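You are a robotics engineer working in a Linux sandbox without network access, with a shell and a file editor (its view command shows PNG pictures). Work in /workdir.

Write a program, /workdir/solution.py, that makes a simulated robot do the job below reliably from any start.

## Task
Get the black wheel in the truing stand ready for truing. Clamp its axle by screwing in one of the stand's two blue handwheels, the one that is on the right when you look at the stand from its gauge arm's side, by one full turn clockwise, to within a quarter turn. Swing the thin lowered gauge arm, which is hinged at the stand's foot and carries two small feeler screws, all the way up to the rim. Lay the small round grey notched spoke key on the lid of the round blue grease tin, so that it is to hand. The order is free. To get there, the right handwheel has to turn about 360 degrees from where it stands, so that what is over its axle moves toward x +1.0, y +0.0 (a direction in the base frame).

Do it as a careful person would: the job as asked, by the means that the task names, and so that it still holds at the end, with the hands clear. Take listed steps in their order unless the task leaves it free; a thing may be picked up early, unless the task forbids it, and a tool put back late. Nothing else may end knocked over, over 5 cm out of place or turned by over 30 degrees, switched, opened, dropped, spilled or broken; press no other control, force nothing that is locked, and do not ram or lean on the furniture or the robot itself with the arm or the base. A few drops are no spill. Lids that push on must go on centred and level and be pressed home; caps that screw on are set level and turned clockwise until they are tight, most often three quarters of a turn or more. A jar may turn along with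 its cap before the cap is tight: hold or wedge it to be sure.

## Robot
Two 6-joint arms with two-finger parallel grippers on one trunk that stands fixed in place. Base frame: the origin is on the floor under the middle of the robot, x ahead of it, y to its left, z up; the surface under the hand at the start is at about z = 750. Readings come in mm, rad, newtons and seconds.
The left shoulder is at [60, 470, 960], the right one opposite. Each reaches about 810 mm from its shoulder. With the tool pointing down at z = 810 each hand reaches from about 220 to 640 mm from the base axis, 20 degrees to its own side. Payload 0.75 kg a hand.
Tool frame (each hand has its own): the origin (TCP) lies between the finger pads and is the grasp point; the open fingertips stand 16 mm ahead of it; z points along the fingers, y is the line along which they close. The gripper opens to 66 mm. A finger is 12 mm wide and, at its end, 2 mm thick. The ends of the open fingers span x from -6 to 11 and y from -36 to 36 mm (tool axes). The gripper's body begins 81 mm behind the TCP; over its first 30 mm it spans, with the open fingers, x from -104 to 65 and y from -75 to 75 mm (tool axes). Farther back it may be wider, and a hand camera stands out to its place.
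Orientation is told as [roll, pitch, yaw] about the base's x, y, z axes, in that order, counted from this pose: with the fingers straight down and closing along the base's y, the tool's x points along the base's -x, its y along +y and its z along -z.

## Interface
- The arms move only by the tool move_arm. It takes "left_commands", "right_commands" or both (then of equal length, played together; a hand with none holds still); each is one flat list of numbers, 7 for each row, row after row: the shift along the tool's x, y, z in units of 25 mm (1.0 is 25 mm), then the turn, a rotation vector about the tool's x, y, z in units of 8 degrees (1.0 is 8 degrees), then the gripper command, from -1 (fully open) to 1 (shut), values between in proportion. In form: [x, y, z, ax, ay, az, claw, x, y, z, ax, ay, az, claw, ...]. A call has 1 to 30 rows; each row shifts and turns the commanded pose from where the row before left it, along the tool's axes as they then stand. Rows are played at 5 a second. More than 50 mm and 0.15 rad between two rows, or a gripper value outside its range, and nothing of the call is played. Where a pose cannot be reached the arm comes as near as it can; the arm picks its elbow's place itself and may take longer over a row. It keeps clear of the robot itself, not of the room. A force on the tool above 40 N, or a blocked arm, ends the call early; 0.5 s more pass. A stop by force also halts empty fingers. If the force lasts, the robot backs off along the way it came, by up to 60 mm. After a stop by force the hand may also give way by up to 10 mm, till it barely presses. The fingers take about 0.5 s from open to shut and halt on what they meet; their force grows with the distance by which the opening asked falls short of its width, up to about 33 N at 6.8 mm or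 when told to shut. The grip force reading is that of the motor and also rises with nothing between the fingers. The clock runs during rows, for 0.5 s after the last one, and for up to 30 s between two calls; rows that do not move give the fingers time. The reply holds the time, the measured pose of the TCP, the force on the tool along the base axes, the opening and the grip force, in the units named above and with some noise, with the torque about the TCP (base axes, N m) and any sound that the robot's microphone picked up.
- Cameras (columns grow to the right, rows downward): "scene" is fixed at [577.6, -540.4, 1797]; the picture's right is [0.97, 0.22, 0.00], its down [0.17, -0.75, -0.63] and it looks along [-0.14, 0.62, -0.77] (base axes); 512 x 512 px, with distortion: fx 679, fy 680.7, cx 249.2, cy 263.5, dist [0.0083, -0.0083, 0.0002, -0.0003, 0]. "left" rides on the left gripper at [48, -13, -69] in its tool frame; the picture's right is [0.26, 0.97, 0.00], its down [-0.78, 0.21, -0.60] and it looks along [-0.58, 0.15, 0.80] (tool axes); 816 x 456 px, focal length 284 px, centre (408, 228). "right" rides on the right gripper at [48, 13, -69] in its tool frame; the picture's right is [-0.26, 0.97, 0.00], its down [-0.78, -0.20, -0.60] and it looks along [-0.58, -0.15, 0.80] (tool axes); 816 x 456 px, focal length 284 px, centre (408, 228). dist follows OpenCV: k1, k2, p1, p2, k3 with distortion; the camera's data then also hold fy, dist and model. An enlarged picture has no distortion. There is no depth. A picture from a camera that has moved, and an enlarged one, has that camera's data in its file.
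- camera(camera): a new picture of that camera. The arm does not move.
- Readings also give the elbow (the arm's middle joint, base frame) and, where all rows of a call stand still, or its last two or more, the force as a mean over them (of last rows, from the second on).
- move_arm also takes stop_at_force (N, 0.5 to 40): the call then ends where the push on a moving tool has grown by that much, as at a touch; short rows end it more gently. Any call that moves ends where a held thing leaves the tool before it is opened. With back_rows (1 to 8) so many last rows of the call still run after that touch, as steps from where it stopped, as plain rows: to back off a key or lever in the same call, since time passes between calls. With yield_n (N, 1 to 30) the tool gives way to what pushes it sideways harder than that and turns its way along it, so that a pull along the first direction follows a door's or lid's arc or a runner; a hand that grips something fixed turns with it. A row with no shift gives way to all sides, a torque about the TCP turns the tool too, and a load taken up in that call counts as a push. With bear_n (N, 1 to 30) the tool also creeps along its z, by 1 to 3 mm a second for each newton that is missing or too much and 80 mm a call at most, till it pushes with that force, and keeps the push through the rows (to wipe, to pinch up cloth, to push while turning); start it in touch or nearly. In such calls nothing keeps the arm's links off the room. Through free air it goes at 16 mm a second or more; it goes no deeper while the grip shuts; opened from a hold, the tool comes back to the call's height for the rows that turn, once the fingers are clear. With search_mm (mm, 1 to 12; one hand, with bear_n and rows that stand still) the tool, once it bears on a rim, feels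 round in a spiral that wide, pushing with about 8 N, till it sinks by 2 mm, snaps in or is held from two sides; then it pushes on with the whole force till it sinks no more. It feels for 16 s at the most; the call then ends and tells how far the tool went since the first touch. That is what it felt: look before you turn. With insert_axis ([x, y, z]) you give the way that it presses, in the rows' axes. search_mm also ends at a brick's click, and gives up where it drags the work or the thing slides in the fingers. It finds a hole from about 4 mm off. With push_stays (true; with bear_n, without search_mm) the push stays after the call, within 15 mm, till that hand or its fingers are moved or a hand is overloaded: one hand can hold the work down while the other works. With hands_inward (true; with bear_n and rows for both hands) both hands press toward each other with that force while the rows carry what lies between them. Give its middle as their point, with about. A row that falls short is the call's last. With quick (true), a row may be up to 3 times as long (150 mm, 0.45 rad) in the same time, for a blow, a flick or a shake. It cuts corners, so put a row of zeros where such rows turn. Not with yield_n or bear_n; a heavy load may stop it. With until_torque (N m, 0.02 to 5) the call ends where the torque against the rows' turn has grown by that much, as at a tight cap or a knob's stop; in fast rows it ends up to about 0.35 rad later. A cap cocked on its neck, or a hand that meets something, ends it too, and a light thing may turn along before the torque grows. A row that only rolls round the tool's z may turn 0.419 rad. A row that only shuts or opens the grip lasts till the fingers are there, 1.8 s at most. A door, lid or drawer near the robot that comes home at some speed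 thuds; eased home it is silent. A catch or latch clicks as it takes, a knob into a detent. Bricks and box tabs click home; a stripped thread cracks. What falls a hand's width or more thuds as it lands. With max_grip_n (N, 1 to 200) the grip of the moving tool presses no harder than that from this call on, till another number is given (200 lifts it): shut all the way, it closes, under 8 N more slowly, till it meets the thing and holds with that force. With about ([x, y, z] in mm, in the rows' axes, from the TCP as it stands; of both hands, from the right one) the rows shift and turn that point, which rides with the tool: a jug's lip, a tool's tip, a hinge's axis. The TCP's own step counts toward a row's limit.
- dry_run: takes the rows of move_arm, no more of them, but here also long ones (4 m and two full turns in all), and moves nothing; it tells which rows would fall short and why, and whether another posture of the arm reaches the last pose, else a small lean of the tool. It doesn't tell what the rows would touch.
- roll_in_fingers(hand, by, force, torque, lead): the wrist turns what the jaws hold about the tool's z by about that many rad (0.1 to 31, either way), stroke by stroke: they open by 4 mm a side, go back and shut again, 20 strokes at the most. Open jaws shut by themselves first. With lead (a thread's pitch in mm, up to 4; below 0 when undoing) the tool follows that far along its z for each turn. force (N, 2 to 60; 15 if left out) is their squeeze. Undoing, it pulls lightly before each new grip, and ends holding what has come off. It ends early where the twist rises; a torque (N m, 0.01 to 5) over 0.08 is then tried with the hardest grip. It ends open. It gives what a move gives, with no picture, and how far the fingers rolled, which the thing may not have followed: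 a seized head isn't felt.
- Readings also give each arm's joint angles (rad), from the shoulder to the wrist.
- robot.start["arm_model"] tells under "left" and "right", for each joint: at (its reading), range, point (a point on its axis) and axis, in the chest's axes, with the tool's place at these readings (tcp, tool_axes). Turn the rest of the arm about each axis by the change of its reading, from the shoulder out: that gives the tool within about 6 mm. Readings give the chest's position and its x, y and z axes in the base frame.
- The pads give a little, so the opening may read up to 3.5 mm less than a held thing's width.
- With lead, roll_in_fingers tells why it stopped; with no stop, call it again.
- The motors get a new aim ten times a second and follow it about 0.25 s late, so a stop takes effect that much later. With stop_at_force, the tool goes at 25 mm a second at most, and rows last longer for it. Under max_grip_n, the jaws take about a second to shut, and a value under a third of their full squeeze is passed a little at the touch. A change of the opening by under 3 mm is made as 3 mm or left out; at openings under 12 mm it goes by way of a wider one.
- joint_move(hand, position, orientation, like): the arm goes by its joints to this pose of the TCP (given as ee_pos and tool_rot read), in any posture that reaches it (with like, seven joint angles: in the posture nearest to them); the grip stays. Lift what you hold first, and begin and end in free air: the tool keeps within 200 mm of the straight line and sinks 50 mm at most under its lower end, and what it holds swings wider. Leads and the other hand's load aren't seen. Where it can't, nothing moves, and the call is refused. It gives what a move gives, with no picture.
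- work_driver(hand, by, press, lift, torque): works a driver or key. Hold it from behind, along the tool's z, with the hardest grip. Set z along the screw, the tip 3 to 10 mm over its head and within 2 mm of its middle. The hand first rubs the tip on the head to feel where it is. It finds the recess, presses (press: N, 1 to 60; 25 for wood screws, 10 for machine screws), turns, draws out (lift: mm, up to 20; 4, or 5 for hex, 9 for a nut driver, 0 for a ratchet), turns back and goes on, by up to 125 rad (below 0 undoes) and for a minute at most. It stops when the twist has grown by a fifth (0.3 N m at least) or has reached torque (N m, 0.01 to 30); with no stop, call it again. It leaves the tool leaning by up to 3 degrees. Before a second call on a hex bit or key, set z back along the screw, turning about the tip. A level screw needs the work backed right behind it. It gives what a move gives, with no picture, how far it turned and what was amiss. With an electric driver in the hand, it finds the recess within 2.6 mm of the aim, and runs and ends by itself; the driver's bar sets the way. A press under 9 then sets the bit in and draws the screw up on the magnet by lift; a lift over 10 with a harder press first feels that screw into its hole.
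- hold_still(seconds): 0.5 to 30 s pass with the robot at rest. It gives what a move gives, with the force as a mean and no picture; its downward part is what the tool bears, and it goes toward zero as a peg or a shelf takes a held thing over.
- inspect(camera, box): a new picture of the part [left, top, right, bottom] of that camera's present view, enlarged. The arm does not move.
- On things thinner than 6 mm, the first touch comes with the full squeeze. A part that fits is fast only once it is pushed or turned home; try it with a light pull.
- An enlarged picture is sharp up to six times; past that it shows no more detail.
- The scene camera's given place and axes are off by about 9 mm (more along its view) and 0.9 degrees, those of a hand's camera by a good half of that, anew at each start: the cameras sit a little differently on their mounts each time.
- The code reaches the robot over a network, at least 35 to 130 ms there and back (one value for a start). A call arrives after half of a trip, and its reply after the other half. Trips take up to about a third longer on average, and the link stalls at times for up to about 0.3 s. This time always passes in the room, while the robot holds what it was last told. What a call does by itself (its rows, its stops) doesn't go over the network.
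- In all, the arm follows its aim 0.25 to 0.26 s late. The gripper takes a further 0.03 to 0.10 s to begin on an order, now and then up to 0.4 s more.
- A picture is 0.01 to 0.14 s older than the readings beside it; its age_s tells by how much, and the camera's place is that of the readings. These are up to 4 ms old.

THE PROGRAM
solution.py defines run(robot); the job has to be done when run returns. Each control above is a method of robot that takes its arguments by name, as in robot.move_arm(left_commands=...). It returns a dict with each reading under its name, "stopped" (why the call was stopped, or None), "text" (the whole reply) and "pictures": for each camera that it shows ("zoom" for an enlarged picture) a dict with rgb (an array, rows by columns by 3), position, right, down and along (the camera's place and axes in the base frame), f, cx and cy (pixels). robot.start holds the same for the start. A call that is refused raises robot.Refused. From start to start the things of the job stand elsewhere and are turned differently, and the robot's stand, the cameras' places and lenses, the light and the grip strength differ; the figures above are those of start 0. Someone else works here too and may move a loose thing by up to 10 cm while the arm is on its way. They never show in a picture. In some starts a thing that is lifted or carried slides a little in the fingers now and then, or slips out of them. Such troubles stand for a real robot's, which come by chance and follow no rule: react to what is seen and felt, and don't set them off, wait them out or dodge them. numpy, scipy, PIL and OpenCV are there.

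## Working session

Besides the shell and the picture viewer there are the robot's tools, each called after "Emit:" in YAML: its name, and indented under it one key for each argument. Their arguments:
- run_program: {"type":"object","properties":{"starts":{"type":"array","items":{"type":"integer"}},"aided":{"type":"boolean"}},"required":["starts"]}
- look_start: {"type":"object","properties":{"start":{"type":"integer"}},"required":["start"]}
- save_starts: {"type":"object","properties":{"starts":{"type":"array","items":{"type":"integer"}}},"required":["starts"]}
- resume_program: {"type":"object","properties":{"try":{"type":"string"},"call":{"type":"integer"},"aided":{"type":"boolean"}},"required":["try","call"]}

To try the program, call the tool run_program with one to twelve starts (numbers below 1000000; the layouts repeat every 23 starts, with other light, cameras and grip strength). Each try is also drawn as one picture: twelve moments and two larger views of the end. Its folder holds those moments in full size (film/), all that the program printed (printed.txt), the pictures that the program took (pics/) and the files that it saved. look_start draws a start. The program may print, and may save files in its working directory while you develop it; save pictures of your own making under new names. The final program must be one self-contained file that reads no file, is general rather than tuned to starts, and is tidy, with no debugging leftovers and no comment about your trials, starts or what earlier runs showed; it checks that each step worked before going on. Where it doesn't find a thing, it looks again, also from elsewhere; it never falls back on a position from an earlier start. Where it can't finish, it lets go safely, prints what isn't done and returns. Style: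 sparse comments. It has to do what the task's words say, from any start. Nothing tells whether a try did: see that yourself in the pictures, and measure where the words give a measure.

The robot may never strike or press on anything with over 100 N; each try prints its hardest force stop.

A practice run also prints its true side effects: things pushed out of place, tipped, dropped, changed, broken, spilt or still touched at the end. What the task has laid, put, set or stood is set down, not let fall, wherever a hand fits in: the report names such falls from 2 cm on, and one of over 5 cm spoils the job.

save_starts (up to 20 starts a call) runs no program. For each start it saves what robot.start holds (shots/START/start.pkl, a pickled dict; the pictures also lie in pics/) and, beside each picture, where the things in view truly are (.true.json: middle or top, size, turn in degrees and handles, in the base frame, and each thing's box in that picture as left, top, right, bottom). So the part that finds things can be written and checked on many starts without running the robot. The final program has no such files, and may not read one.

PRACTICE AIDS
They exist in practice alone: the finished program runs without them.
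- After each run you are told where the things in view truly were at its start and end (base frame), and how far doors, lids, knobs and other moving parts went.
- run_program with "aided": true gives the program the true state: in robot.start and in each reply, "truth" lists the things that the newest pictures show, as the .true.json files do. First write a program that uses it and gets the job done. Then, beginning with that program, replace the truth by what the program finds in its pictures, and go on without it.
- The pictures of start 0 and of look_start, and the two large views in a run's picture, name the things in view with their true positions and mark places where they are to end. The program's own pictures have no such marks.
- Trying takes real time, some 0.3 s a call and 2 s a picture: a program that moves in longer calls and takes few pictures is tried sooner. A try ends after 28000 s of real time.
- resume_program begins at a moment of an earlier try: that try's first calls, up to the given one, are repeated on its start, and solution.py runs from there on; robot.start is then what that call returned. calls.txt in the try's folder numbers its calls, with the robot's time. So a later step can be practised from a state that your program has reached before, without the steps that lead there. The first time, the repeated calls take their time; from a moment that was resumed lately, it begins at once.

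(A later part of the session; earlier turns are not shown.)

```bash
cd /workdir && cat src/key.py && cat src/room.py && cat src/kin.py && cat src/head.txt
```

```text
from stand import *

BENCH = np.array([170.0, -560]), np.array([720.0, 560])
KEY_OPENING, KEY_WIDTHS = 52.0, (28.0, 39.0)


def sight_tin(view, near, reach):
    """The foot of the tin if it is seen within about reach of a point, else None."""
    fits = [fit_tin(view, foot) for foot in [near] + tin_candidates(view, near[:2] - reach, near[:2] + reach)]
    foot, support = max(fits, key=lambda fit: fit[1] * (abs(fit[0][2] - TABLE) < 35))
    dev_tin(view, near, fits, foot, support)  # DEV
    return foot if support > 0.5 and abs(foot[2] - TABLE) < 35 else None


def sight_key(view, near, reach):
    """The foot of the key if it is seen within reach of a point and on its level, else None."""
    found = key_candidates(view, near[2], near[:2] - reach, near[:2] + reach) if reach else []
    fits = [fit_key(view, foot) for foot in [near] + [foot for foot, _ in found]]
    foot, support = max(fits, key=lambda fit: fit[1] * (abs(fit[0][2] - near[2]) < 30))
    dev_key(view, near, fits, foot, support)  # DEV
    return foot if support > 0.38 and abs(foot[2] - near[2]) < 30 else None


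def lid(tin):
    return tin + TIN_HEIGHT * EZ


def downward_viewpoints(arm, target, distance=230.0):
    eyes = []
    for dip, azimuth in [(90, 0), *product((75, 60, 45), range(0, 360, 45))]:
        line = target - np.outer(np.linspace(0.15, 1, 12), distance * heading(np.radians(azimuth), np.radians(dip))[:, 2])
        parts = arm.room.distances(line, arm.hand)
        if min(parts[name].min() for name in ("wheel", "tin") if name in parts) > 15:
            eyes.append((0.5 * (90 - dip), line[-1]))
    around = ring(target, EZ, 90, 8).centre
    return arm.viewpoints(target, eyes, show=np.vstack([around, (around + 2 * target) / 3]))


def key_pose(foot, way, back=0.0):
    """The fingertips on either side of the key, down on what it lies on."""
    R = heading(*way)
    p = foot - R @ [3 + 8 * np.cos(way[1]), 0, 16]
    p[2] = foot[2] - (finger_corners(0, 1)[1:3] @ R[2]).min()
    return p - back * R[:, 2], R


def key_approaches(arm, foot, dip):
    """The clear ways down to the key's place at this dip: worth, way, and the posture above it."""
    room, found = arm.room, []
    touching = ("table", "tin") if foot[2] > TABLE + 40 else ("table",)
    for azimuth in np.radians(range(0, 360, 15)):
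        way = azimuth, dip
        for run in posture_runs(arm.hand, [key_pose(foot, way, back) for back in (0, 30, 70, 115)], 0.7):
            gap = room.clearance(arm.hand, run, KEY_OPENING, touching).min()
            if gap > 10:
                ease = 10 * min(np.abs(run[:, 4]).min(), 0.7) + 15 * min(run[:, 2].min(), 1.0) - norm(run[0, 3:])
                found.append((min(gap, 35) + ease - 12 * abs(np.cos(dip)), way, run[2]))
    return found


def plan_carry(arms, key, target):
    """The arm, its way down to the key and the posture above it, such that it can also reach the target."""
    plans = []
    for arm, dip in product(arms.values(), np.radians([52, 60, 70, 80, 90, 102, 114, 124])):
        picks = key_approaches(arm, key, dip)
        for (worth, way, ready), (end_worth, _, end) in product(picks, key_approaches(arm, target, dip) if picks else []):
            plans.append((worth + 0.5 * end_worth - 10 * norm((end - ready) * JOINT_WEIGHTS), arm, way, ready))
    return max(plans, key=lambda plan: plan[0])[1:] if plans else None


class Key:
    """Finds the spoke key, takes it and lays it on the tin."""

    def __init__(self, robot, arms):
        self.robot, self.arms, self.room = robot, arms, arms["right"].room
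        self.foot = self.origin = self.hand = self.way = None
        self.laid, self.searches = False, 0

    @property
    def holder(self):
        arm = self.arms.get(self.hand)
        return arm if arm and arm.opening == 0 and KEY_WIDTHS[0] < arm.width < KEY_WIDTHS[1] else None

    def look_over(self, target, measure):
        """What measure makes out from above the target; each search takes another viewpoint."""
        middle = target if self.room.tin is None else (target + self.room.tin) / 2
        nearest = sorted(self.arms.values(), key=lambda arm: norm(middle - shoulder(arm.hand)))
        for arm in [self.holder] if self.holder else nearest:
            viewpoints = downward_viewpoints(arm, target)
            if viewpoints:
                make_way(self.arms, arm)
                return arm.observe([viewpoints[self.searches % len(viewpoints)]], measure)
        return None

    def bench_spots(self):
        spots = [self.room.place(np.array([u, v, 0])) for v in (130, -50, 320, -230) for u in (-260, -420)]
        return [np.array([x, y, TABLE]) for x, y, _ in spots if x > BENCH[0][0]]

    def find_tin(self):
        spots = tin_candidates(scene_view(self.robot), *BENCH)
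        spots = spots if self.room.tin is None else [self.room.tin] + spots
        self.room.tin = next(iter(spots), None)
        for spot in spots + self.bench_spots():
            tin = self.look_over(lid(spot) + 20 * EZ, lambda arm: sight_tin(arm.look(), spot, 100))
            if tin is not None:
                self.room.tin = tin
                return
        self.searches += 1
        raise Trouble("the grease tin can't be found")

    def sight(self, view, spot):
        """The key on the bench near a spot, or on the lid."""
        tin = sight_tin(view, self.room.tin, 60)
        if tin is None:
            return sight_key(view, spot, 170)
        self.room.tin, foot = tin, sight_key(view, lid(tin), 50)
        return sight_key(view, spot, 170) if foot is None else foot

    def find(self):
        if self.room.tin is None:
            self.find_tin()
        make_way(self.arms)
        guesses = [foot for foot, score in key_candidates(scene_view(self.robot), TABLE, *BENCH, 2) if score > 0.1]
        dev_note("scene key", guesses)  # DEV
        for spot in guesses + self.bench_spots():
            self.foot = self.look_over(spot, lambda arm: self.sight(arm.look(), spot))
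            if self.foot is not None:
                return
        self.searches += 1
        raise Trouble("the spoke key can't be found")

    def approach(self, target):
        """Brings the open fingers just over the key, following it if it has been moved. Gives the arm."""
        for _ in range(4):
            plan, self.origin, self.foot = plan_carry(self.arms, self.foot, target), self.foot, None
            if plan is None:
                raise Trouble("the spoke key is out of reach")
            arm, self.way, ready = plan
            dev_note("carry plan", arm.hand, np.degrees(self.way), ready)  # DEV
            make_way(self.arms, arm)
            arm.travel(ready)
            for back in (70, 25):
                arm.line_to(*key_pose(self.origin, self.way, back))
                foot = sight_key(arm.look(), self.origin, 110)
                if foot is None or norm(foot - self.origin) > 30:
                    break
                self.origin, arm.opening = foot, KEY_OPENING
            else:
                return arm
            if foot is None:
                break
            arm.withdraw()
            self.foot, arm.opening = foot, OPEN
        raise Trouble("the spoke key is not where it was")

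    def pick(self, target):
        arm, self.laid = self.approach(target), False
        arm.line_to(*key_pose(self.origin + 8 * EZ, self.way), within=2, tries=2)
        arm.line(*key_pose(self.origin - 2 * EZ, self.way), step=5)
        arm.check()
        arm.relax()
        self.hand = arm.hand
        arm.grip(0)
        arm.line(*key_pose(self.origin, self.way, 25), step=8)
        if self.holder is None:
            raise Trouble("the spoke key is not in the fingers")
        arm.line(*key_pose(self.origin, self.way, 115))
        arm.check()

    def held(self):
        if self.holder is None:
            raise Trouble("the spoke key slipped out of the fingers")
        return self.holder

    def carry_over(self, foot):
        arm = self.held()
        options = key_approaches(arm, foot, self.way[1])
        if not options:
            raise Trouble("the place for the spoke key is out of reach")
        _, self.way, ready = max(options, key=lambda option: option[0] - 20 * norm((option[2] - arm.q) * JOINT_WEIGHTS))
        arm.travel(ready)

    def set_down(self, foot):
        self.held().line_to(*key_pose(foot + 14 * EZ, self.way))
        arm = self.held()
        arm.line(*key_pose(foot - 5 * EZ, self.way), step=5)
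        arm.relax()
        arm.line(arm.p + 1.5 * EZ)
        arm.grip(KEY_OPENING - 6)
        arm.line(*key_pose(foot + 15 * EZ, self.way), step=8)
        arm.opening = OPEN
        arm.line(*key_pose(foot, self.way, 80))
        return arm

    def put_back(self):
        self.carry_over(self.origin)
        self.set_down(self.origin)

    def carry_to_tin(self):
        for _ in range(4):
            expected = self.room.tin
            self.carry_over(lid(expected))
            tin = sight_tin(self.held().look(), expected, 60)
            if tin is None:
                self.find_tin()
                continue
            self.room.tin = tin
            if norm(tin - expected) < 30:
                return
        raise Trouble("the grease tin is not where it was")

    def is_on_lid(self):
        return self.laid and self.foot is not None and norm(self.foot - lid(self.room.tin)) < 30

    def lay_on_tin(self):
        if self.holder is None:
            if self.foot is None:
                self.find()
            if self.is_on_lid():
                return
            self.pick(lid(self.room.tin))
        self.carry_to_tin()
        arm, self.laid = self.set_down(lid(self.room.tin)), True
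        self.foot = self.sight(arm.look(), self.room.tin)
        dev_note("laid", self.room.tin, self.foot)  # DEV
        if not self.is_on_lid():
            raise Trouble("the spoke key is not on the lid")
from model import *

BODY_BALLS = np.array([[0, 0, -168, 40], [0, 0, -132, 40], [-52, 0, -112, 30], [-86, 0, -111, 34], [50, 0, -86, 26]]
                      + [[x, y, -97, 23] for x in (-12, 12) for y in (-56, -19, 19, 56)], float)
FINGER_BALLS = np.array([[3, 1, 11, 6], [2, 4, 0, 9], [1, 8, -16, 13], [0, 14, -38, 19], [0, 18, -64, 23]], float)
JOINT_WEIGHTS = np.array([1, 1, 0.8, 0.35, 0.4, 0.25])


def arm_balls(hand, q, width):
    """Centres and radii of balls that cover the arm: 9 for the links, then the hand, the fingers last."""
    upper, elbow, wrist, tcp, R = links(hand, np.atleast_2d(q))
    fingers = [(FINGER_BALLS + [0, width / 2, 0, 0]) * [1, side, 1, 1] for side in (1, -1)]
    tool = np.vstack([BODY_BALLS, *fingers])
    centres = [shoulder(hand) + upper[:, :, 2] * s for s in (110, 200, 285)]
    centres += [elbow + (wrist - elbow) * s for s in np.linspace(0, 1, 6)]
    centres = np.concatenate([np.stack(centres, 1), tcp[:, None] + tool[:, :3] @ R.transpose(0, 2, 1)], 1)
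    return centres, np.r_[np.full(9, 38.0), tool[:, 3]]


def beyond(*excess):
    e = np.stack(excess)
    return np.sqrt((np.maximum(e, 0) ** 2).sum(0)) + np.minimum(e.max(0), 0)


def from_segment(points, a, b):
    s = np.clip((points - a) @ (b - a) / np.dot(b - a, b - a), 0, 1)
    return norm(points - a - s[..., None] * (b - a))


class Room:
    """What is known of the bench, in the coordinates of the arms' readings."""

    def __init__(self):
        self.middle = self.yaw = self.axes = self.tin = None
        self.lift, self.arms = 0.0, {}

    def set_stand(self, middle, yaw):
        self.middle, self.yaw, self.axes = middle, yaw, stand_axes(yaw)

    def place(self, local):
        return self.middle + local @ self.axes.T

    def distances(self, points, hand):
        local = (points - self.middle) @ self.axes
        u, v, w = np.moveaxis(local, -1, 0)
        x, y, z = np.moveaxis(points, -1, 0)
        r = np.hypot(u, w)
        rods = [swung(rod, self.lift) for rod in RODS.values()]
        parts = {
            "wheel": beyond(r - RIM_RADIUS, np.abs(v) - 15 - 20 * np.clip(1 - r / RIM_RADIUS, 0, 1)),
            "posts": beyond(np.abs(u) - 18, np.abs(v - 7) - 120, w - 18),
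            "handwheel": beyond(r - 42, np.abs(v - RIGHT_WHEEL[1]) - 10),
            "other handwheel": beyond(r - 42, np.abs(v - LEFT_WHEEL[1]) - 15),
            "rods": np.min([from_segment(local, a, b) for rod in rods for a, b in zip(rod, rod[1:])], 0) - 3,
            "feelers": from_segment(local, *swung(FEELERS, self.lift)) - 11,
            "board": beyond(-u - 128, z - TABLE - 28),
            "clutter": beyond(-u - 100, z - TABLE - 80),
            "clutter right": beyond(-u - 230, v + 280, z - TABLE - 150),
            "clutter left": beyond(-u - 400, 560 - v, z - TABLE - 150),
            "table": z - TABLE,
            "trunk": beyond(x - 175, z - 835),
            "mounts": beyond(np.hypot(x - 60, np.abs(y) - 470) - np.where(z < 930, 70, 45), z - 990),
            "mast": np.hypot(x + 150, y) - 110,
        }
        if self.tin is not None:
            parts["tin"] = beyond(norm(points[..., :2] - self.tin[:2]) - TIN_RADIUS, z - self.tin[2] - TIN_HEIGHT)
        for other, q in self.arms.items():
            if other != hand:
                _, elbow, wrist, tcp, R = links(other, q)
                bones = [(shoulder(other), elbow, 50), (elbow, wrist, 45), (tcp - 110 * R[:, 2], tcp - 70 * R[:, 2], 100)]
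                parts["other arm"] = np.min([from_segment(points, a, b) - size for a, b, size in bones], 0)
        return parts

    def clearance(self, hand, q, width=66.0, touching=()):
        """The least gap (mm) for each posture; the fingers may touch the parts named."""
        centres, radii = arm_balls(hand, q, width)
        parts = self.distances(centres, hand)
        parts["mounts"][:, :3] = np.inf
        parts["itself"] = from_segment_each(centres, shoulder(hand), centres[:, 2]) - 20
        parts["itself"][:, :9] = np.inf
        for name in touching:
            if name in parts:
                parts[name][:, -2 * len(FINGER_BALLS):] = np.inf
        return np.min([(gap - radii).min(1) for gap in parts.values()], 0)

    def route(self, hand, start, goal, width, margin=55.0):
        """Postures to pass through, joined by straight joint moves; None if no clear way is found."""
        ends = np.minimum(self.clearance(hand, [start, goal], width), margin)
        end_balls = arm_balls(hand, [start, goal], width)[0]

        def rate(vias, steps=12):
            knots = np.concatenate([np.tile(start, (len(vias), 1, 1)), vias, np.tile(goal, (len(vias), 1, 1))], 1)
            s = np.linspace(0, 1, steps, endpoint=False)[:, None]
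            q = (knots[:, :-1, None] + s * np.diff(knots, axis=1)[:, :, None]).reshape(-1, 6)
            balls = arm_balls(hand, q, width)[0]
            wanted = np.min([end + 0.25 * norm(balls - b).mean(1) for end, b in zip(ends, end_balls)], 0)
            gap = self.clearance(hand, q, width).reshape(len(vias), -1)
            lack = np.maximum(np.minimum(wanted, margin).reshape(gap.shape) - gap, 0)
            length = norm(np.diff(knots, axis=1) * JOINT_WEIGHTS).sum(1)
            return length + 0.1 * lack.max(1) + 0.3 * lack.mean(1), lack.max(1), gap.min(1)

        straight = start + np.outer([1 / 3, 2 / 3], goal - start)
        if rate(straight[None], 30)[1][0] < 8:
            return [goal]
        rng = np.random.default_rng(0)
        folded = straight * [1, 0, 0, 1, 1, 1] + [0, -0.8, 1.9, 0, 0, 0]
        best = None
        for vias in (straight, folded, (straight + folded) / 2):
            for spread in (0.4, 0.3, 0.2, 0.15, 0.1, 0.07, 0.05, 0.03):
                noise = (rng.normal(size=(70, 2, 6)) + rng.normal(size=(70, 1, 6))) * spread / JOINT_WEIGHTS ** 0.5
                noise[50:] = (straight - vias) * rng.uniform(0, 0.8, (20, 2, 1))
                trials = np.clip(vias + 0.6 * noise, LIMITS[:, 0] + 0.05, LIMITS[:, 1] - 0.05)
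                trials[0] = vias
                vias = trials[rate(trials)[0].argmin()]
            cost, lack, gap = (a[0] for a in rate(vias[None], 40))
            if best is None or cost < best[0]:
                best = cost, gap, vias
            if lack < 8:
                break
        return [*best[2], goal] if best[1] > min(ends.min() - 6, 20) else None


def from_segment_each(points, a, ends):
    d = (ends - a)[:, None]
    s = np.clip(((points - a) * d).sum(-1) / (d * d).sum(-1), 0, 1)
    return norm(points - a - s[..., None] * d)
import numpy as np
from scipy.spatial.transform import Rotation

EX, EY, EZ = np.eye(3)
DOWN = np.diag([-1.0, 1.0, -1.0])
SIDE = {"left": -1.0, "right": 1.0}
LIMITS = np.array([[-2.95, 2.95], [-1.75, 1.2], [0.1, 3.0], [-2.95, 2.95], [-1.8, 2.15], [-2.95, 2.95]])
UPPER_ARM, FOREARM, HAND = np.array([60.0, 0, 300]), 300.0, 200.0


def norm(v):
    return np.linalg.norm(v, axis=-1)


def unit(v):
    v = np.asarray(v, float)
    return v / norm(v)[..., None]


def rot(v):
    return Rotation.from_rotvec(v).as_matrix()


def rotvec(R):
    return Rotation.from_matrix(R).as_rotvec()


def turn(axis, angle):
    return rot(np.multiply.outer(angle, axis))


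def axes(z, y):
    z = unit(z)
    y = unit(y - z * np.dot(y, z))
    return np.column_stack([np.cross(y, z), y, z])


def heading(azimuth, dip):
    """Tool axes with the fingers dipping so far below level, and closing along a level line."""
    return turn(EZ, azimuth) @ turn(EY, np.pi / 2 + dip)


def shoulder(hand):
    return np.array([60.0, -470.0 * SIDE[hand], 960.0])


def links(hand, q):
    """Axes of the upper arm, elbow, wrist, TCP and tool axes, for one or many postures."""
    q, s = np.asarray(q).T, SIDE[hand]
    upper = turn(EZ, s * q[0]) @ turn(EY, q[1])
    fore = upper @ turn(EY, q[2])
    R = fore @ turn(EZ, s * q[3]) @ turn(EY, q[4]) @ turn(EZ, s * q[5])
    elbow = shoulder(hand) + upper @ UPPER_ARM
    wrist = elbow + FOREARM * fore[..., 2]
    return upper, elbow, wrist, wrist + HAND * R[..., 2], R


def tool_pose(hand, q):
    return links(hand, q)[3:]


def jacobian(hand, q):
    """The TCP's shift (mm) and turn for each radian of each joint."""
    p, R = tool_pose(hand, q + 1e-4 * np.eye(7, 6, -1))
    return np.hstack([p[1:] - p[0], rotvec(R[1:] @ R[0].T)]).T / 1e-4


def postures(hand, p, R, spare=0.0):
    """Elbow-up postures for a pose; spare (0 to 1) keeps them off the limits of joints and reach."""
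    s, length, offset = SIDE[hand], norm(UPPER_ARM), np.arctan2(UPPER_ARM[0], UPPER_ARM[2])
    d = p - HAND * R[:, 2] - shoulder(hand)
    reach = norm(d)
    if not 80 < reach < length + FOREARM - 3 - 22 * spare or norm(d[:2]) < 110 * spare:
        return []
    azimuth = np.arctan2(d[1], d[0])
    lift = np.arccos((length ** 2 + reach ** 2 - FOREARM ** 2) / (2 * length * reach))
    lean = np.arctan2(norm(d[:2]), d[2]) - lift - offset
    bend = np.pi + offset - np.arccos((length ** 2 + FOREARM ** 2 - reach ** 2) / (2 * length * FOREARM))
    M = (turn(EZ, azimuth) @ turn(EY, lean + bend)).T @ R
    out = []
    for f in (1, -1):
        q = np.array([s * azimuth, lean, bend, s * np.arctan2(f * M[1, 2], f * M[0, 2]),
                      f * np.arccos(np.clip(M[2, 2], -1, 1)), s * np.arctan2(f * M[2, 1], -f * M[2, 0])])
        room = spare * np.array([0.1, 0.1, 0.1, 0.35, 0.15, 0.35])
        if (q > LIMITS[:, 0] + room).all() and (q < LIMITS[:, 1] - room).all():
            out.append(q)
    return out


def posture_runs(hand, poses, spare=1.0):
    """The ways to follow these poses smoothly, away from the wrist's singular posture."""
    runs = [[q] for q in postures(hand, *poses[0], spare)]
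    for pose in poses[1:]:
        if not runs:
            break
        options = postures(hand, *pose, spare)
        runs = [run + [q] for run in runs for q in options if q[4] * run[-1][4] > 0 and np.abs(q - run[-1]).max() < 0.9]
    return [np.array(run) for run in runs if min(abs(q[4]) for q in run) > 0.35 * spare]
"""Readies the wheel in the truing stand: gauge arm up, axle clamped, spoke key on the grease tin."""
from itertools import groupby, product

import cv2
import numpy as np
from scipy.spatial.transform import Rotation
```

```bash
cd /workdir && cat src/vision.py && cat src/model.py && cat src/detect.py
```

```text
import cv2
import numpy as np
from kin import *


class View:
    """A picture with its camera; R holds the picture's right, down and along as columns."""

    def __init__(self, picture):
        self.rgb = np.ascontiguousarray(picture["rgb"])
        self.h, self.w = self.rgb.shape[:2]
        self.p = np.array(picture["position"], float)
        axes = np.column_stack([picture["right"], picture["down"], picture["along"]])
        self.R = Rotation.from_matrix(axes).as_matrix()
        self.f = np.array([picture["f"], picture.get("fy") or picture["f"]], float)
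        self.c = np.array([picture["cx"], picture["cy"]], float)
        self.k = picture.get("dist")
        self.free = np.ones((self.h, self.w), bool)
        tone = np.sqrt(self.rgb.astype(np.float32) + 4)
        tone *= 11 / np.percentile(tone, 75)
        grey = tone.mean(2)
        self.tone = np.dstack([grey, 1.5 * (tone[..., 0] - tone[..., 2]), 2.5 * (tone[..., 1] - grey)])

    def distortion(self, xy):
        if self.k is None:
            return 1.0
        r2 = np.minimum((xy ** 2).sum(-1, keepdims=True), 2)
        return 1 + r2 * (self.k[0] + r2 * self.k[1])

    def pixels(self, local):
        xy = local[..., :2] / np.maximum(local[..., 2:], 1)
        return xy * self.distortion(xy) * self.f + self.c

    def project(self, points):
        return self.pixels((np.asarray(points) - self.p) @ self.R)

    def ray(self, uv):
        xy = (np.asarray(uv, float) - self.c) / self.f
        xy = xy / self.distortion(xy)
        return unit(np.concatenate([xy, np.ones_like(xy[..., :1])], -1) @ self.R.T)

    def on_level(self, uv, z):
        d = self.ray(uv)
        return self.p + d * (z - self.p[2]) / np.minimum(d[..., 2:], -1e-3)

    def sees(self, uv):
        u, v = uv[..., 0], uv[..., 1]
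        inside = (u > 2) & (u < self.w - 3) & (v > 2) & (v < self.h - 3)
        return inside & self.free[np.clip(v, 0, self.h - 1).astype(int), np.clip(u, 0, self.w - 1).astype(int)]

    def edge_maps(self, spread):
        """For 16 directions: how near a dark-to-light (or, less, any) edge of that direction is."""
        smooth = cv2.GaussianBlur(self.tone, (0, 0), 0.9)
        gx, gy = (cv2.Sobel(smooth, -1, a, 1 - a, scale=1 / 8) for a in (1, 0))
        power = (gx ** 2 + gy ** 2).sum(2)
        size = 2 * int(spread) + 1
        disc = cv2.getStructuringElement(cv2.MORPH_ELLIPSE, (size, size))
        maps = []
        for a in np.arange(16) * np.pi / 8:
            g = gx * np.float32(np.cos(a)) + gy * np.float32(np.sin(a))
            along = (g ** 2).sum(2)
            e = along / (along + 0.12) * (along / (power + 1e-6)) ** 4 * np.where(g[..., 0] > 0, 1, 0.45)
            e = cv2.dilate(e.astype(np.float32) * self.free, disc)
            maps.append(cv2.GaussianBlur(e, (0, 0), max(0.6, 0.6 * spread)))
        maps = np.array(maps)
        maps -= 0.8 * maps.mean(0)
        return maps * self.free


def sample(image, uv):
    uv = np.asarray(uv, np.float32)
    flat = uv.reshape(-1, uv.shape[-2], 2)
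    out = cv2.remap(image, flat[..., 0], flat[..., 1], cv2.INTER_LINEAR, borderMode=cv2.BORDER_REPLICATE)
    return out.reshape(uv.shape[:-1] + image.shape[2:])


class Shape:
    """Short pieces of swept convex sections, whose outlines are matched to edges."""

    CORNERS = 6

    def __init__(self, centre, tangent, section=None, radius=0.0, weight=1.0, outward=None):
        n = len(centre)
        self.centre, self.tangent = np.array(centre, float), unit(tangent) * np.ones((n, 1))
        section = np.zeros((n, 1, 3)) if section is None else np.asarray(section, float) * np.ones((n, 1, 1))
        self.section = section[:, np.arange(self.CORNERS) % section.shape[1]]
        self.radius, self.weight = radius * np.ones(n), weight * np.ones(n)
        self.outward = np.zeros((n, 3)) if outward is None else outward * np.ones((n, 1))

    def __add__(self, other):
        both = object.__new__(Shape)
        both.__dict__ = {k: np.concatenate([v, other.__dict__[k]]) for k, v in self.__dict__.items()}
        return both

    def placed(self, R, t):
        out = object.__new__(Shape)
        out.__dict__ = {k: v @ R.T if v.ndim > 1 else v for k, v in self.__dict__.items()}
        out.centre = out.centre + t
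        return out

    def outline(self, eye):
        """Outline points seen from eye, with their tangents, outward normals and weights."""
        across = unit(np.cross(self.tangent, self.centre - eye) + 1e-9)
        parts = []
        for n in (across, -across):
            corner = np.einsum("ikj,ij->ik", self.section, n).argmax(1)
            points = self.centre + self.section[np.arange(len(n)), corner] + self.radius[:, None] * n
            keep = (self.outward * n).sum(1) >= 0
            parts.append((points[keep], self.tangent[keep], n[keep], self.weight[keep]))
        return [np.concatenate(x) for x in zip(*parts)]


def bar(path, step, **kind):
    centre, tangent = [], []
    path = np.array(path, float)
    for a, b in zip(path, path[1:]):
        n = max(1, round(np.linalg.norm(b - a) / step))
        centre += [a + (b - a) * (i + 0.5) / n for i in range(n)]
        tangent += [b - a] * n
    return Shape(centre, tangent, **kind)


def ring(middle, axis, radius, count, profile=((0, 0),), thickness=0.0, weight=1.0, side=0):
    """profile lists (radial, axial) corners; side keeps only the outer (1) or inner (-1) outline."""
    axis = unit(axis)
    a = unit(np.cross(axis, [0.6, 0, 0.8] if abs(axis[1]) > 0.5 else [0, 1, 0]))
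    angle = (np.arange(count) + 0.5) * 2 * np.pi / count
    out = np.outer(np.cos(angle), a) + np.outer(np.sin(angle), np.cross(axis, a))
    section = np.stack([r * out + h * axis for r, h in profile], 1)
    return Shape(middle + radius * out, np.cross(axis, out), section, thickness, weight, side * out)


def image_outline(view, shape):
    """The outline in the picture: 3D points, pixels, pixel normals and weights of what is in sight."""
    points, tangent, normal, weight = shape.outline(view.p)
    uv = view.project(points)
    t = unit(view.project(points + tangent) - uv + 1e-9)
    n = np.column_stack([t[:, 1], -t[:, 0]])
    n *= np.sign(((view.project(points + normal) - uv) * n).sum(1, keepdims=True))
    ahead = (points - view.p) @ view.R[:, 2] > 25
    return points[ahead], uv[ahead], n[ahead], weight[ahead]


def direction_bins(n):
    return np.round(np.arctan2(n[..., 1], n[..., 0]) * 8 / np.pi).astype(int) % 16


def map_score(maps, bins, uv, weight):
    h, w = maps.shape[1:]
    u, v = (uv[..., 0] + 0.5).astype(int), (uv[..., 1] + 0.5).astype(int)
    inside = (u >= 0) & (u < w) & (v >= 0) & (v < h)
    return (maps[bins, np.clip(v, 0, h - 1), np.clip(u, 0, w - 1)] * inside) @ weight


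def edge_strength(view, uv, n, reach):
    """Edge strength (0 to 1) at offsets along each normal."""
    offsets = np.arange(-reach - 1, reach + 1.01, 0.5)
    t = np.column_stack([-n[:, 1], n[:, 0]])
    line = uv[:, None] + offsets[:, None] * n[:, None]
    profile = sum(sample(view.tone, line + s * t[:, None]) for s in (-2, -1, 0, 1, 2)) / 5
    g = (profile[:, 4:] - profile[:, :-4]) / 2
    power = (g ** 2).sum(2)
    peak = power / (cv2.dilate(power, np.ones((1, 5))) + 1e-6)
    return offsets[2:-2], power / (power + 0.1) * peak ** 3 * np.where(g[..., 0] > 0, 1, 0.5)


def fit_edges(view, shape_at, x, sigma, widths=(4, 3, 2, 1.5, 1, 1), prior=None):
    """Adjusts x until the outline of shape_at(x) lies on edges. Gives x and the share that does."""
    x, sigma = np.array(x, float), np.array(sigma, float)
    prior = x.copy() if prior is None else prior
    for width in widths:
        points, uv, n, weight = image_outline(view, shape_at(x))
        weight = weight * view.sees(uv)
        if weight.sum() < 5:
            return x, 0.0
        offsets, strength = edge_strength(view, uv, n, int(2.5 * width) + 1)
        belief = strength * np.exp(-0.5 * (offsets / width) ** 2)
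        total = belief.sum(1)
        shift = belief @ offsets / (total + 1e-6)
        J = shape_at.jacobian(view, x, points, n)
        w = weight * total / (total + 0.6) / (1 + width ** 2)
        H = J.T @ (J * w[:, None]) + np.diag(sigma ** -2)
        x = x + np.linalg.solve(H, J.T @ (w * shift) + (prior - x) / sigma ** 2)
    return x, edge_support(view, shape_at(x))[0]


def edge_support(view, shape, width=1.2):
    """The share of the outline in sight that lies on an edge, and the share that is in sight."""
    _, uv, n, weight = image_outline(view, shape)
    seen = weight * view.sees(uv)
    if seen.sum() < 5:
        return 0.0, 0.0
    offsets, strength = edge_strength(view, uv, n, 3)
    best = (strength * np.exp(-0.5 * (offsets / width) ** 2)).max(1)
    return best @ seen / seen.sum(), seen.sum() / weight.sum()


class Rigid:
    """A shape shifted by x[:3] and turned by the rotation vector x[3:] about a pivot."""

    def __init__(self, shape, pivot):
        self.shape, self.pivot = shape, np.array(pivot, float)

    def motion(self, x):
        R = rot(x[3:6])
        return R, self.pivot - R @ self.pivot + R @ x[:3]

    def __call__(self, x):
        return self.shape.placed(*self.motion(x))

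    def flex(self, points):
        """How these points move with each further entry of x."""
        return np.zeros((0, *points.shape))

    def jacobian(self, view, x, points, n):
        uv = view.project(points)
        slope = np.column_stack([((view.project(points + e) - uv) * n).sum(1) for e in np.eye(3)])
        R, t = self.motion(x)
        flex = self.flex((points - t) @ R) @ R.T
        return np.hstack([slope, np.cross(points - self.pivot, slope), (flex * slope).sum(2).T])


def search_rigid(view, body, sigma, count=20000, keep=6, spread=4):
    """The best fit of a rigid body within about 2.5 sigma of where it is given."""
    sigma = np.array(sigma, float)
    rng = np.random.default_rng(0)
    points, uv, n, weight = image_outline(view, body.shape)
    near = np.flatnonzero((np.abs(uv - [view.w / 2, view.h / 2]) < [view.w / 2 + 40, view.h / 2 + 40]).all(1))
    if len(near) < 10:
        return 0 * sigma, 0.0
    near = rng.permutation(near)[:260]
    flex = body.flex(points[near])
    points, bins, weight = points[near] - body.pivot, direction_bins(n[near]), weight[near] / weight[near].sum()

    def score(maps, xs):
        out = []
        for part in np.array_split(xs, len(xs) // 2000 + 1):
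            moved = points + part[:, None, :3] + np.tensordot(part[:, 6:], flex, 1)
            local = moved @ (rot(part[:, 3:6]).transpose(0, 2, 1) @ view.R) + (body.pivot - view.p) @ view.R
            out.append(map_score(maps, bins, view.pixels(local.astype(np.float32)), weight))
        return np.concatenate(out) - 0.003 * ((xs / sigma) ** 2).sum(1)

    maps = view.edge_maps(spread)
    xs = rng.normal(size=(count, len(sigma))) * sigma * 1.1
    xs = xs[np.argsort(-score(maps, xs))[:40]]
    for step, size in ((0.3, spread), (0.18, spread), (0.12, spread / 2), (0.06, spread / 2)):
        maps = maps if step != 0.12 else view.edge_maps(size)
        trials = xs[:, None] + rng.normal(size=(len(xs), 120, len(sigma))) * sigma * step
        trials[:, 0] = xs
        scores = score(maps, trials.reshape(-1, len(sigma))).reshape(len(xs), -1)
        xs = trials[np.arange(len(xs)), scores.argmax(1)][np.argsort(-scores.max(1))]
    fits = [fit_edges(view, body, x, sigma, prior=0 * sigma) for x in xs[:keep]]
    return max(fits, key=lambda fit: fit[1] - 0.003 * ((fit[0] / sigma) ** 2).sum())
from vision import *

TABLE = 750.0
TIN_RADIUS, TIN_HEIGHT = 60.0, 72.0
KEY_RADIUS, KEY_BORE, KEY_HEIGHT = 17.5, 11.0, 7.0

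# The stand's axes start at the wheel's middle: x away from the gauge arm, y along the axle to the left.
AXLE_HEIGHT, LEAN = 348.4, 0.048
RIM_RADIUS = 209.0
RIGHT_WHEEL, LEFT_WHEEL = -139.6 * EY, 153.7 * EY
WHEEL_RADIUS, LOBES = 34.1, 7
HINGE = np.array([-18.0, 17, -260])
SWING = np.radians(30.2)
RODS = {"right": np.array([[-18, -25, -260], [-86, -28, -282], [-241, -34, -224], [-261, -33.5, -186]]),
        "left": np.array([[-18, 59, -260], [-85, 54, -282], [-241, 34, -224], [-261, 33.5, -186]])}
FEELERS = np.array([[-261, -48.5, -186], [-261, 48.5, -186]])


def stand_axes(yaw):
    return rot(yaw * EZ) @ rot(LEAN * EX)


def swung(points, lift):
    return (points - HINGE) @ rot(lift * EY).T + HINGE


def rim_shape():
    profile = [(r, side * h) for r, h in ((0, 14.5), (-8, 14.5), (-12.7, 9.4)) for side in (1, -1)]
    return ring(np.zeros(3), EY, RIM_RADIUS, 72, profile)


def gauge_shape(lift):
    shape = bar(swung(RODS["left"], lift), 12, radius=2.2) + bar(swung(RODS["right"], lift), 12, radius=2.2)
    for knob in swung(FEELERS, lift):
        shape += ring(knob, EY, 10, 10, [(0, 3.6), (0, -3.6)], side=1)
    return shape


def frame_shape():
    wheels = [ring(at, EY, WHEEL_RADIUS, 28, thickness=6.3, side=1) for at in (RIGHT_WHEEL, LEFT_WHEEL)]
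    return rim_shape() + wheels[0] + wheels[1]


def stand_shape(lift):
    return frame_shape() + gauge_shape(lift)


def handwheel_shape(phase):
    """The right handwheel as seen from outside, its lobes at the given angle from the stand's x."""
    def rim(angle):
        radius = WHEEL_RADIUS + 1.7 * np.cos(LOBES * (angle - phase))
        return radius[:, None] * (np.outer(np.cos(angle), EX) + np.outer(np.sin(angle), EZ))

    angle = np.arange(56) * 2 * np.pi / 56
    shape = Shape(RIGHT_WHEEL + rim(angle), rim(angle + 0.01) - rim(angle), radius=6.3, outward=rim(angle))
    for a in phase + np.arange(LOBES) * 2 * np.pi / LOBES:
        shape += ring(RIGHT_WHEEL + [21.6 * np.cos(a), -3, 21.6 * np.sin(a)], EY, 7.1, 8, side=-1)
    return shape


def tin_shape(foot):
    return ring(foot + TIN_HEIGHT * EZ, EZ, TIN_RADIUS, 72, [(0, 0), (0, -TIN_HEIGHT)], side=1)


def key_shape(foot):
    top = foot + KEY_HEIGHT * EZ
    return ring(top, EZ, KEY_RADIUS, 48, side=1) + ring(top, EZ, KEY_BORE, 48, side=-1)


def finger_corners(width, side):
    corners = np.array([[13.8, 14.8, -14], [8.2, 0, 16], [-2.1, 0, 16], [-19.6, 4.7, -34]])
    return (corners + width / 2 * EY) * [1, side, 1]


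def finger_shape(width):
    parts = []
    for side in (1, -1):
        corners = finger_corners(width, side)
        for i, outward in enumerate(([1, 0, 0.3], [0, 0, 1], [-1, -side, 0])):
            parts.append(bar(corners[i:i + 2], 3, outward=np.array(outward, float)))
    return sum(parts[1:], parts[0])
from model import *


def local_maxima(score, size, count):
    peaks = np.argwhere((score >= cv2.dilate(score, np.ones((size, size)))) & (score > 0))
    return peaks[np.argsort(-score[tuple(peaks.T)])[:count]]


def find_stand(view, lift=0.0):
    """The stand's middle and yaw, and how well its outline is borne out."""
    maps = view.edge_maps(4)
    shape = stand_shape(lift)
    height = TABLE + AXLE_HEIGHT
    cell = np.array([[x, y, 0] for x in np.arange(-66, 67, 12) for y in np.arange(-66, 67, 12)], np.float32)
    found = []
    for yaw in np.radians(np.arange(-90, 91, 6)):
        turned = shape.placed(stand_axes(yaw), np.zeros(3))
        for middle in [np.array([x, y, height]) for x in np.arange(320, 900, 144) for y in np.arange(-720, 721, 144)]:
            points, uv, n, weight = (a[::3] for a in image_outline(view, turned.placed(np.eye(3), middle)))
            if view.sees(uv).sum() < 30:
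                continue
            scores = map_score(maps, direction_bins(n), view.project(points + cell[:, None]), weight / weight.sum())
            found.append((scores.max(), middle + cell[scores.argmax()], yaw))
    found.sort(key=lambda f: -f[0])
    fits = []
    for _, middle, yaw in found[:10]:
        body = Rigid(shape.placed(stand_axes(yaw), middle), middle)
        x, support = fit_edges(view, body, np.zeros(6), [20, 20, 15, 0.012, 0.012, 0.06], (5, 5, 4, 3, 3, 2, 2, 1, 1))
        fits.append((support * edge_support(view, body(x))[1] ** 0.5, middle + x[:3], yaw + x[5]))
    if not fits:
        return None, 0.0, 0.0
    support, middle, yaw = max(fits, key=lambda f: f[0])
    return np.array([middle[0], middle[1], height]), yaw, support


def level_grid(z, low, high, step):
    x, y = np.meshgrid(np.arange(low[0], high[0], step), np.arange(low[1], high[1], step), indexing="ij")
    return np.dstack([x, y, np.full(x.shape, z)])


def from_above(view, image, grid):
    """The image laid onto a level grid, and where it is in sight."""
    uv = view.project(grid)
    return sample(image, uv), view.sees(uv) & ((grid - view.p) @ view.R[:, 2] > 30)


def band_mean(image, seen, inner, outer, step, sector=None):
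    r = int(outer / step) + 1
    x, y = np.mgrid[-r:r + 1, -r:r + 1] * step
    kernel = np.clip((outer - np.hypot(x, y)) / step + 0.5, 0, 1) * np.clip((np.hypot(x, y) - inner) / step + 0.5, 0, 1)
    if sector is not None:
        kernel = kernel * (np.cos(np.arctan2(y, x) - sector) > 0.8)
    kernel = (kernel / kernel.sum()).astype(np.float32)
    share = cv2.filter2D(seen.astype(np.float32), -1, kernel, borderType=cv2.BORDER_CONSTANT)
    return cv2.filter2D(image * seen, -1, kernel, borderType=cv2.BORDER_CONSTANT) / np.maximum(share, 0.05), share


def tin_blue(rgb):
    r, g, b = (cv2.GaussianBlur(rgb, (0, 0), 0.8).astype(np.float32) + 6).transpose(2, 0, 1)
    cyan = np.clip(((g - r) / (b - r + 1e-3) - 0.25) / 0.15, 0, 1)
    return np.clip(((b - r) / (b + r) - 0.06) / 0.08, 0, 1) * cyan


def tin_candidates(view, low, high):
    """Places where a blue patch of the tin's size stands, the likeliest first."""
    blue = tin_blue(view.rgb)
    grid = level_grid(TABLE + TIN_HEIGHT, low - 140, high + 140, 4.0)
    lid, seen = from_above(view, blue, grid)
    foot, foot_seen = from_above(view, blue, grid - TIN_HEIGHT * EZ)
    top, share = band_mean(lid, seen, -9, 55, 4.0)
    bottom = band_mean(foot, foot_seen, -9, 55, 4.0)[0]
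    around = band_mean(lid, seen, 110, 135, 4.0)[0]
    score = (top + bottom) / 2 * np.clip(share * 2, 0, 1) - around - 0.35
    return [grid[i, j] - TIN_HEIGHT * EZ for i, j in local_maxima(score, 25, 3)]


def key_candidates(view, level, low, high, count=5):
    """Places where a ring of the key's size stands out from the level it would lie on."""
    step = 1.5
    grid = level_grid(level + KEY_HEIGHT * 0.6, low - 30, high + 30, step)
    rgb = np.log(view.rgb.astype(np.float32) + 10)
    flat, seen = from_above(view, rgb, grid)
    ground = cv2.medianBlur(np.clip(flat * 45, 0, 255).astype(np.uint8), 51).astype(np.float32) / 45
    change = flat - ground
    shade = change.mean(2)
    odd = np.abs(shade) + 3 * np.abs(change[..., 0] - change[..., 2])
    odd = np.minimum(odd, 0.8).astype(np.float32)
    arcs = np.sort([band_mean(odd, seen, 11.5, 17, step, a)[0] for a in np.arange(8) * np.pi / 4], 0)
    ring_mean, share = band_mean(odd, seen, 11.5, 17, step)
    hole, outside = band_mean(odd, seen, -9, 6, step)[0], band_mean(odd, seen, 22, 30, step)[0]
    score = ((ring_mean + arcs[1]) / 2 - 0.5 * hole - outside) * (share > 0.8)
    return [(grid[i, j] * [1, 1, 0] + level * EZ, score[i, j]) for i, j in local_maxima(score, 21, count)]


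def fit_colour(view, shape, radius, sign, spread):
    """Shifts a round shape till its inside is bluer (sign -1: less blue) than its outside. Gives shift and contrast."""
    rgb = np.log(view.rgb.astype(np.float32) + 6)
    tone = sign * cv2.GaussianBlur(rgb[..., 2] - rgb[..., 0], (0, 0), 0.7)
    middle = shape.centre.mean(0)
    sight = middle - view.p
    pixel = norm(sight) / view.f[0]
    frame = axes(sight, view.R[:, 1]) * [1, 1, 0.25 * norm(sight) / radius]
    rng, best, support = np.random.default_rng(0), np.zeros(6), 0.0
    for spread in np.geomspace(spread, 0.2, 7):
        points, _, normal, _ = shape.outline(view.p - frame @ best[:3])
        gap = max(0.8 * spread, 1.2 * pixel)
        x = best + rng.normal(size=(500, 6)) * spread * [1, 1, 1, 0.5 / radius, 0.5 / radius, 0]
        pairs = (np.vstack([points - gap * normal, points + gap * normal]) - middle) @ rot(x[:, 3:]).transpose(0, 2, 1)
        uv = view.project(middle + (x[:, :3] @ frame.T)[:, None] + pairs)
        (inside, outside), seen = np.split(sample(tone, uv), 2, 1), np.logical_and(*np.split(view.sees(uv), 2, 1))
        contrast = (np.tanh((inside - outside) / 0.15) * seen).sum(1) / np.maximum(seen.sum(1), 0.6 * len(points))
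        i = np.argmax(contrast - 3 * (x[:, 3:] ** 2).sum(1))
        best, support = x[i], contrast[i]
    return frame @ best[:3], support


def fit_key(view, foot):
    shift, support = fit_colour(view, key_shape(foot), KEY_RADIUS, -0.5 if foot[2] > TABLE + 40 else 1, 3)
    return foot + shift, support


def fit_tin(view, foot):
    shift, support = fit_colour(view, tin_shape(foot), TIN_RADIUS, 0.6, 12)
    return foot + shift, support
```

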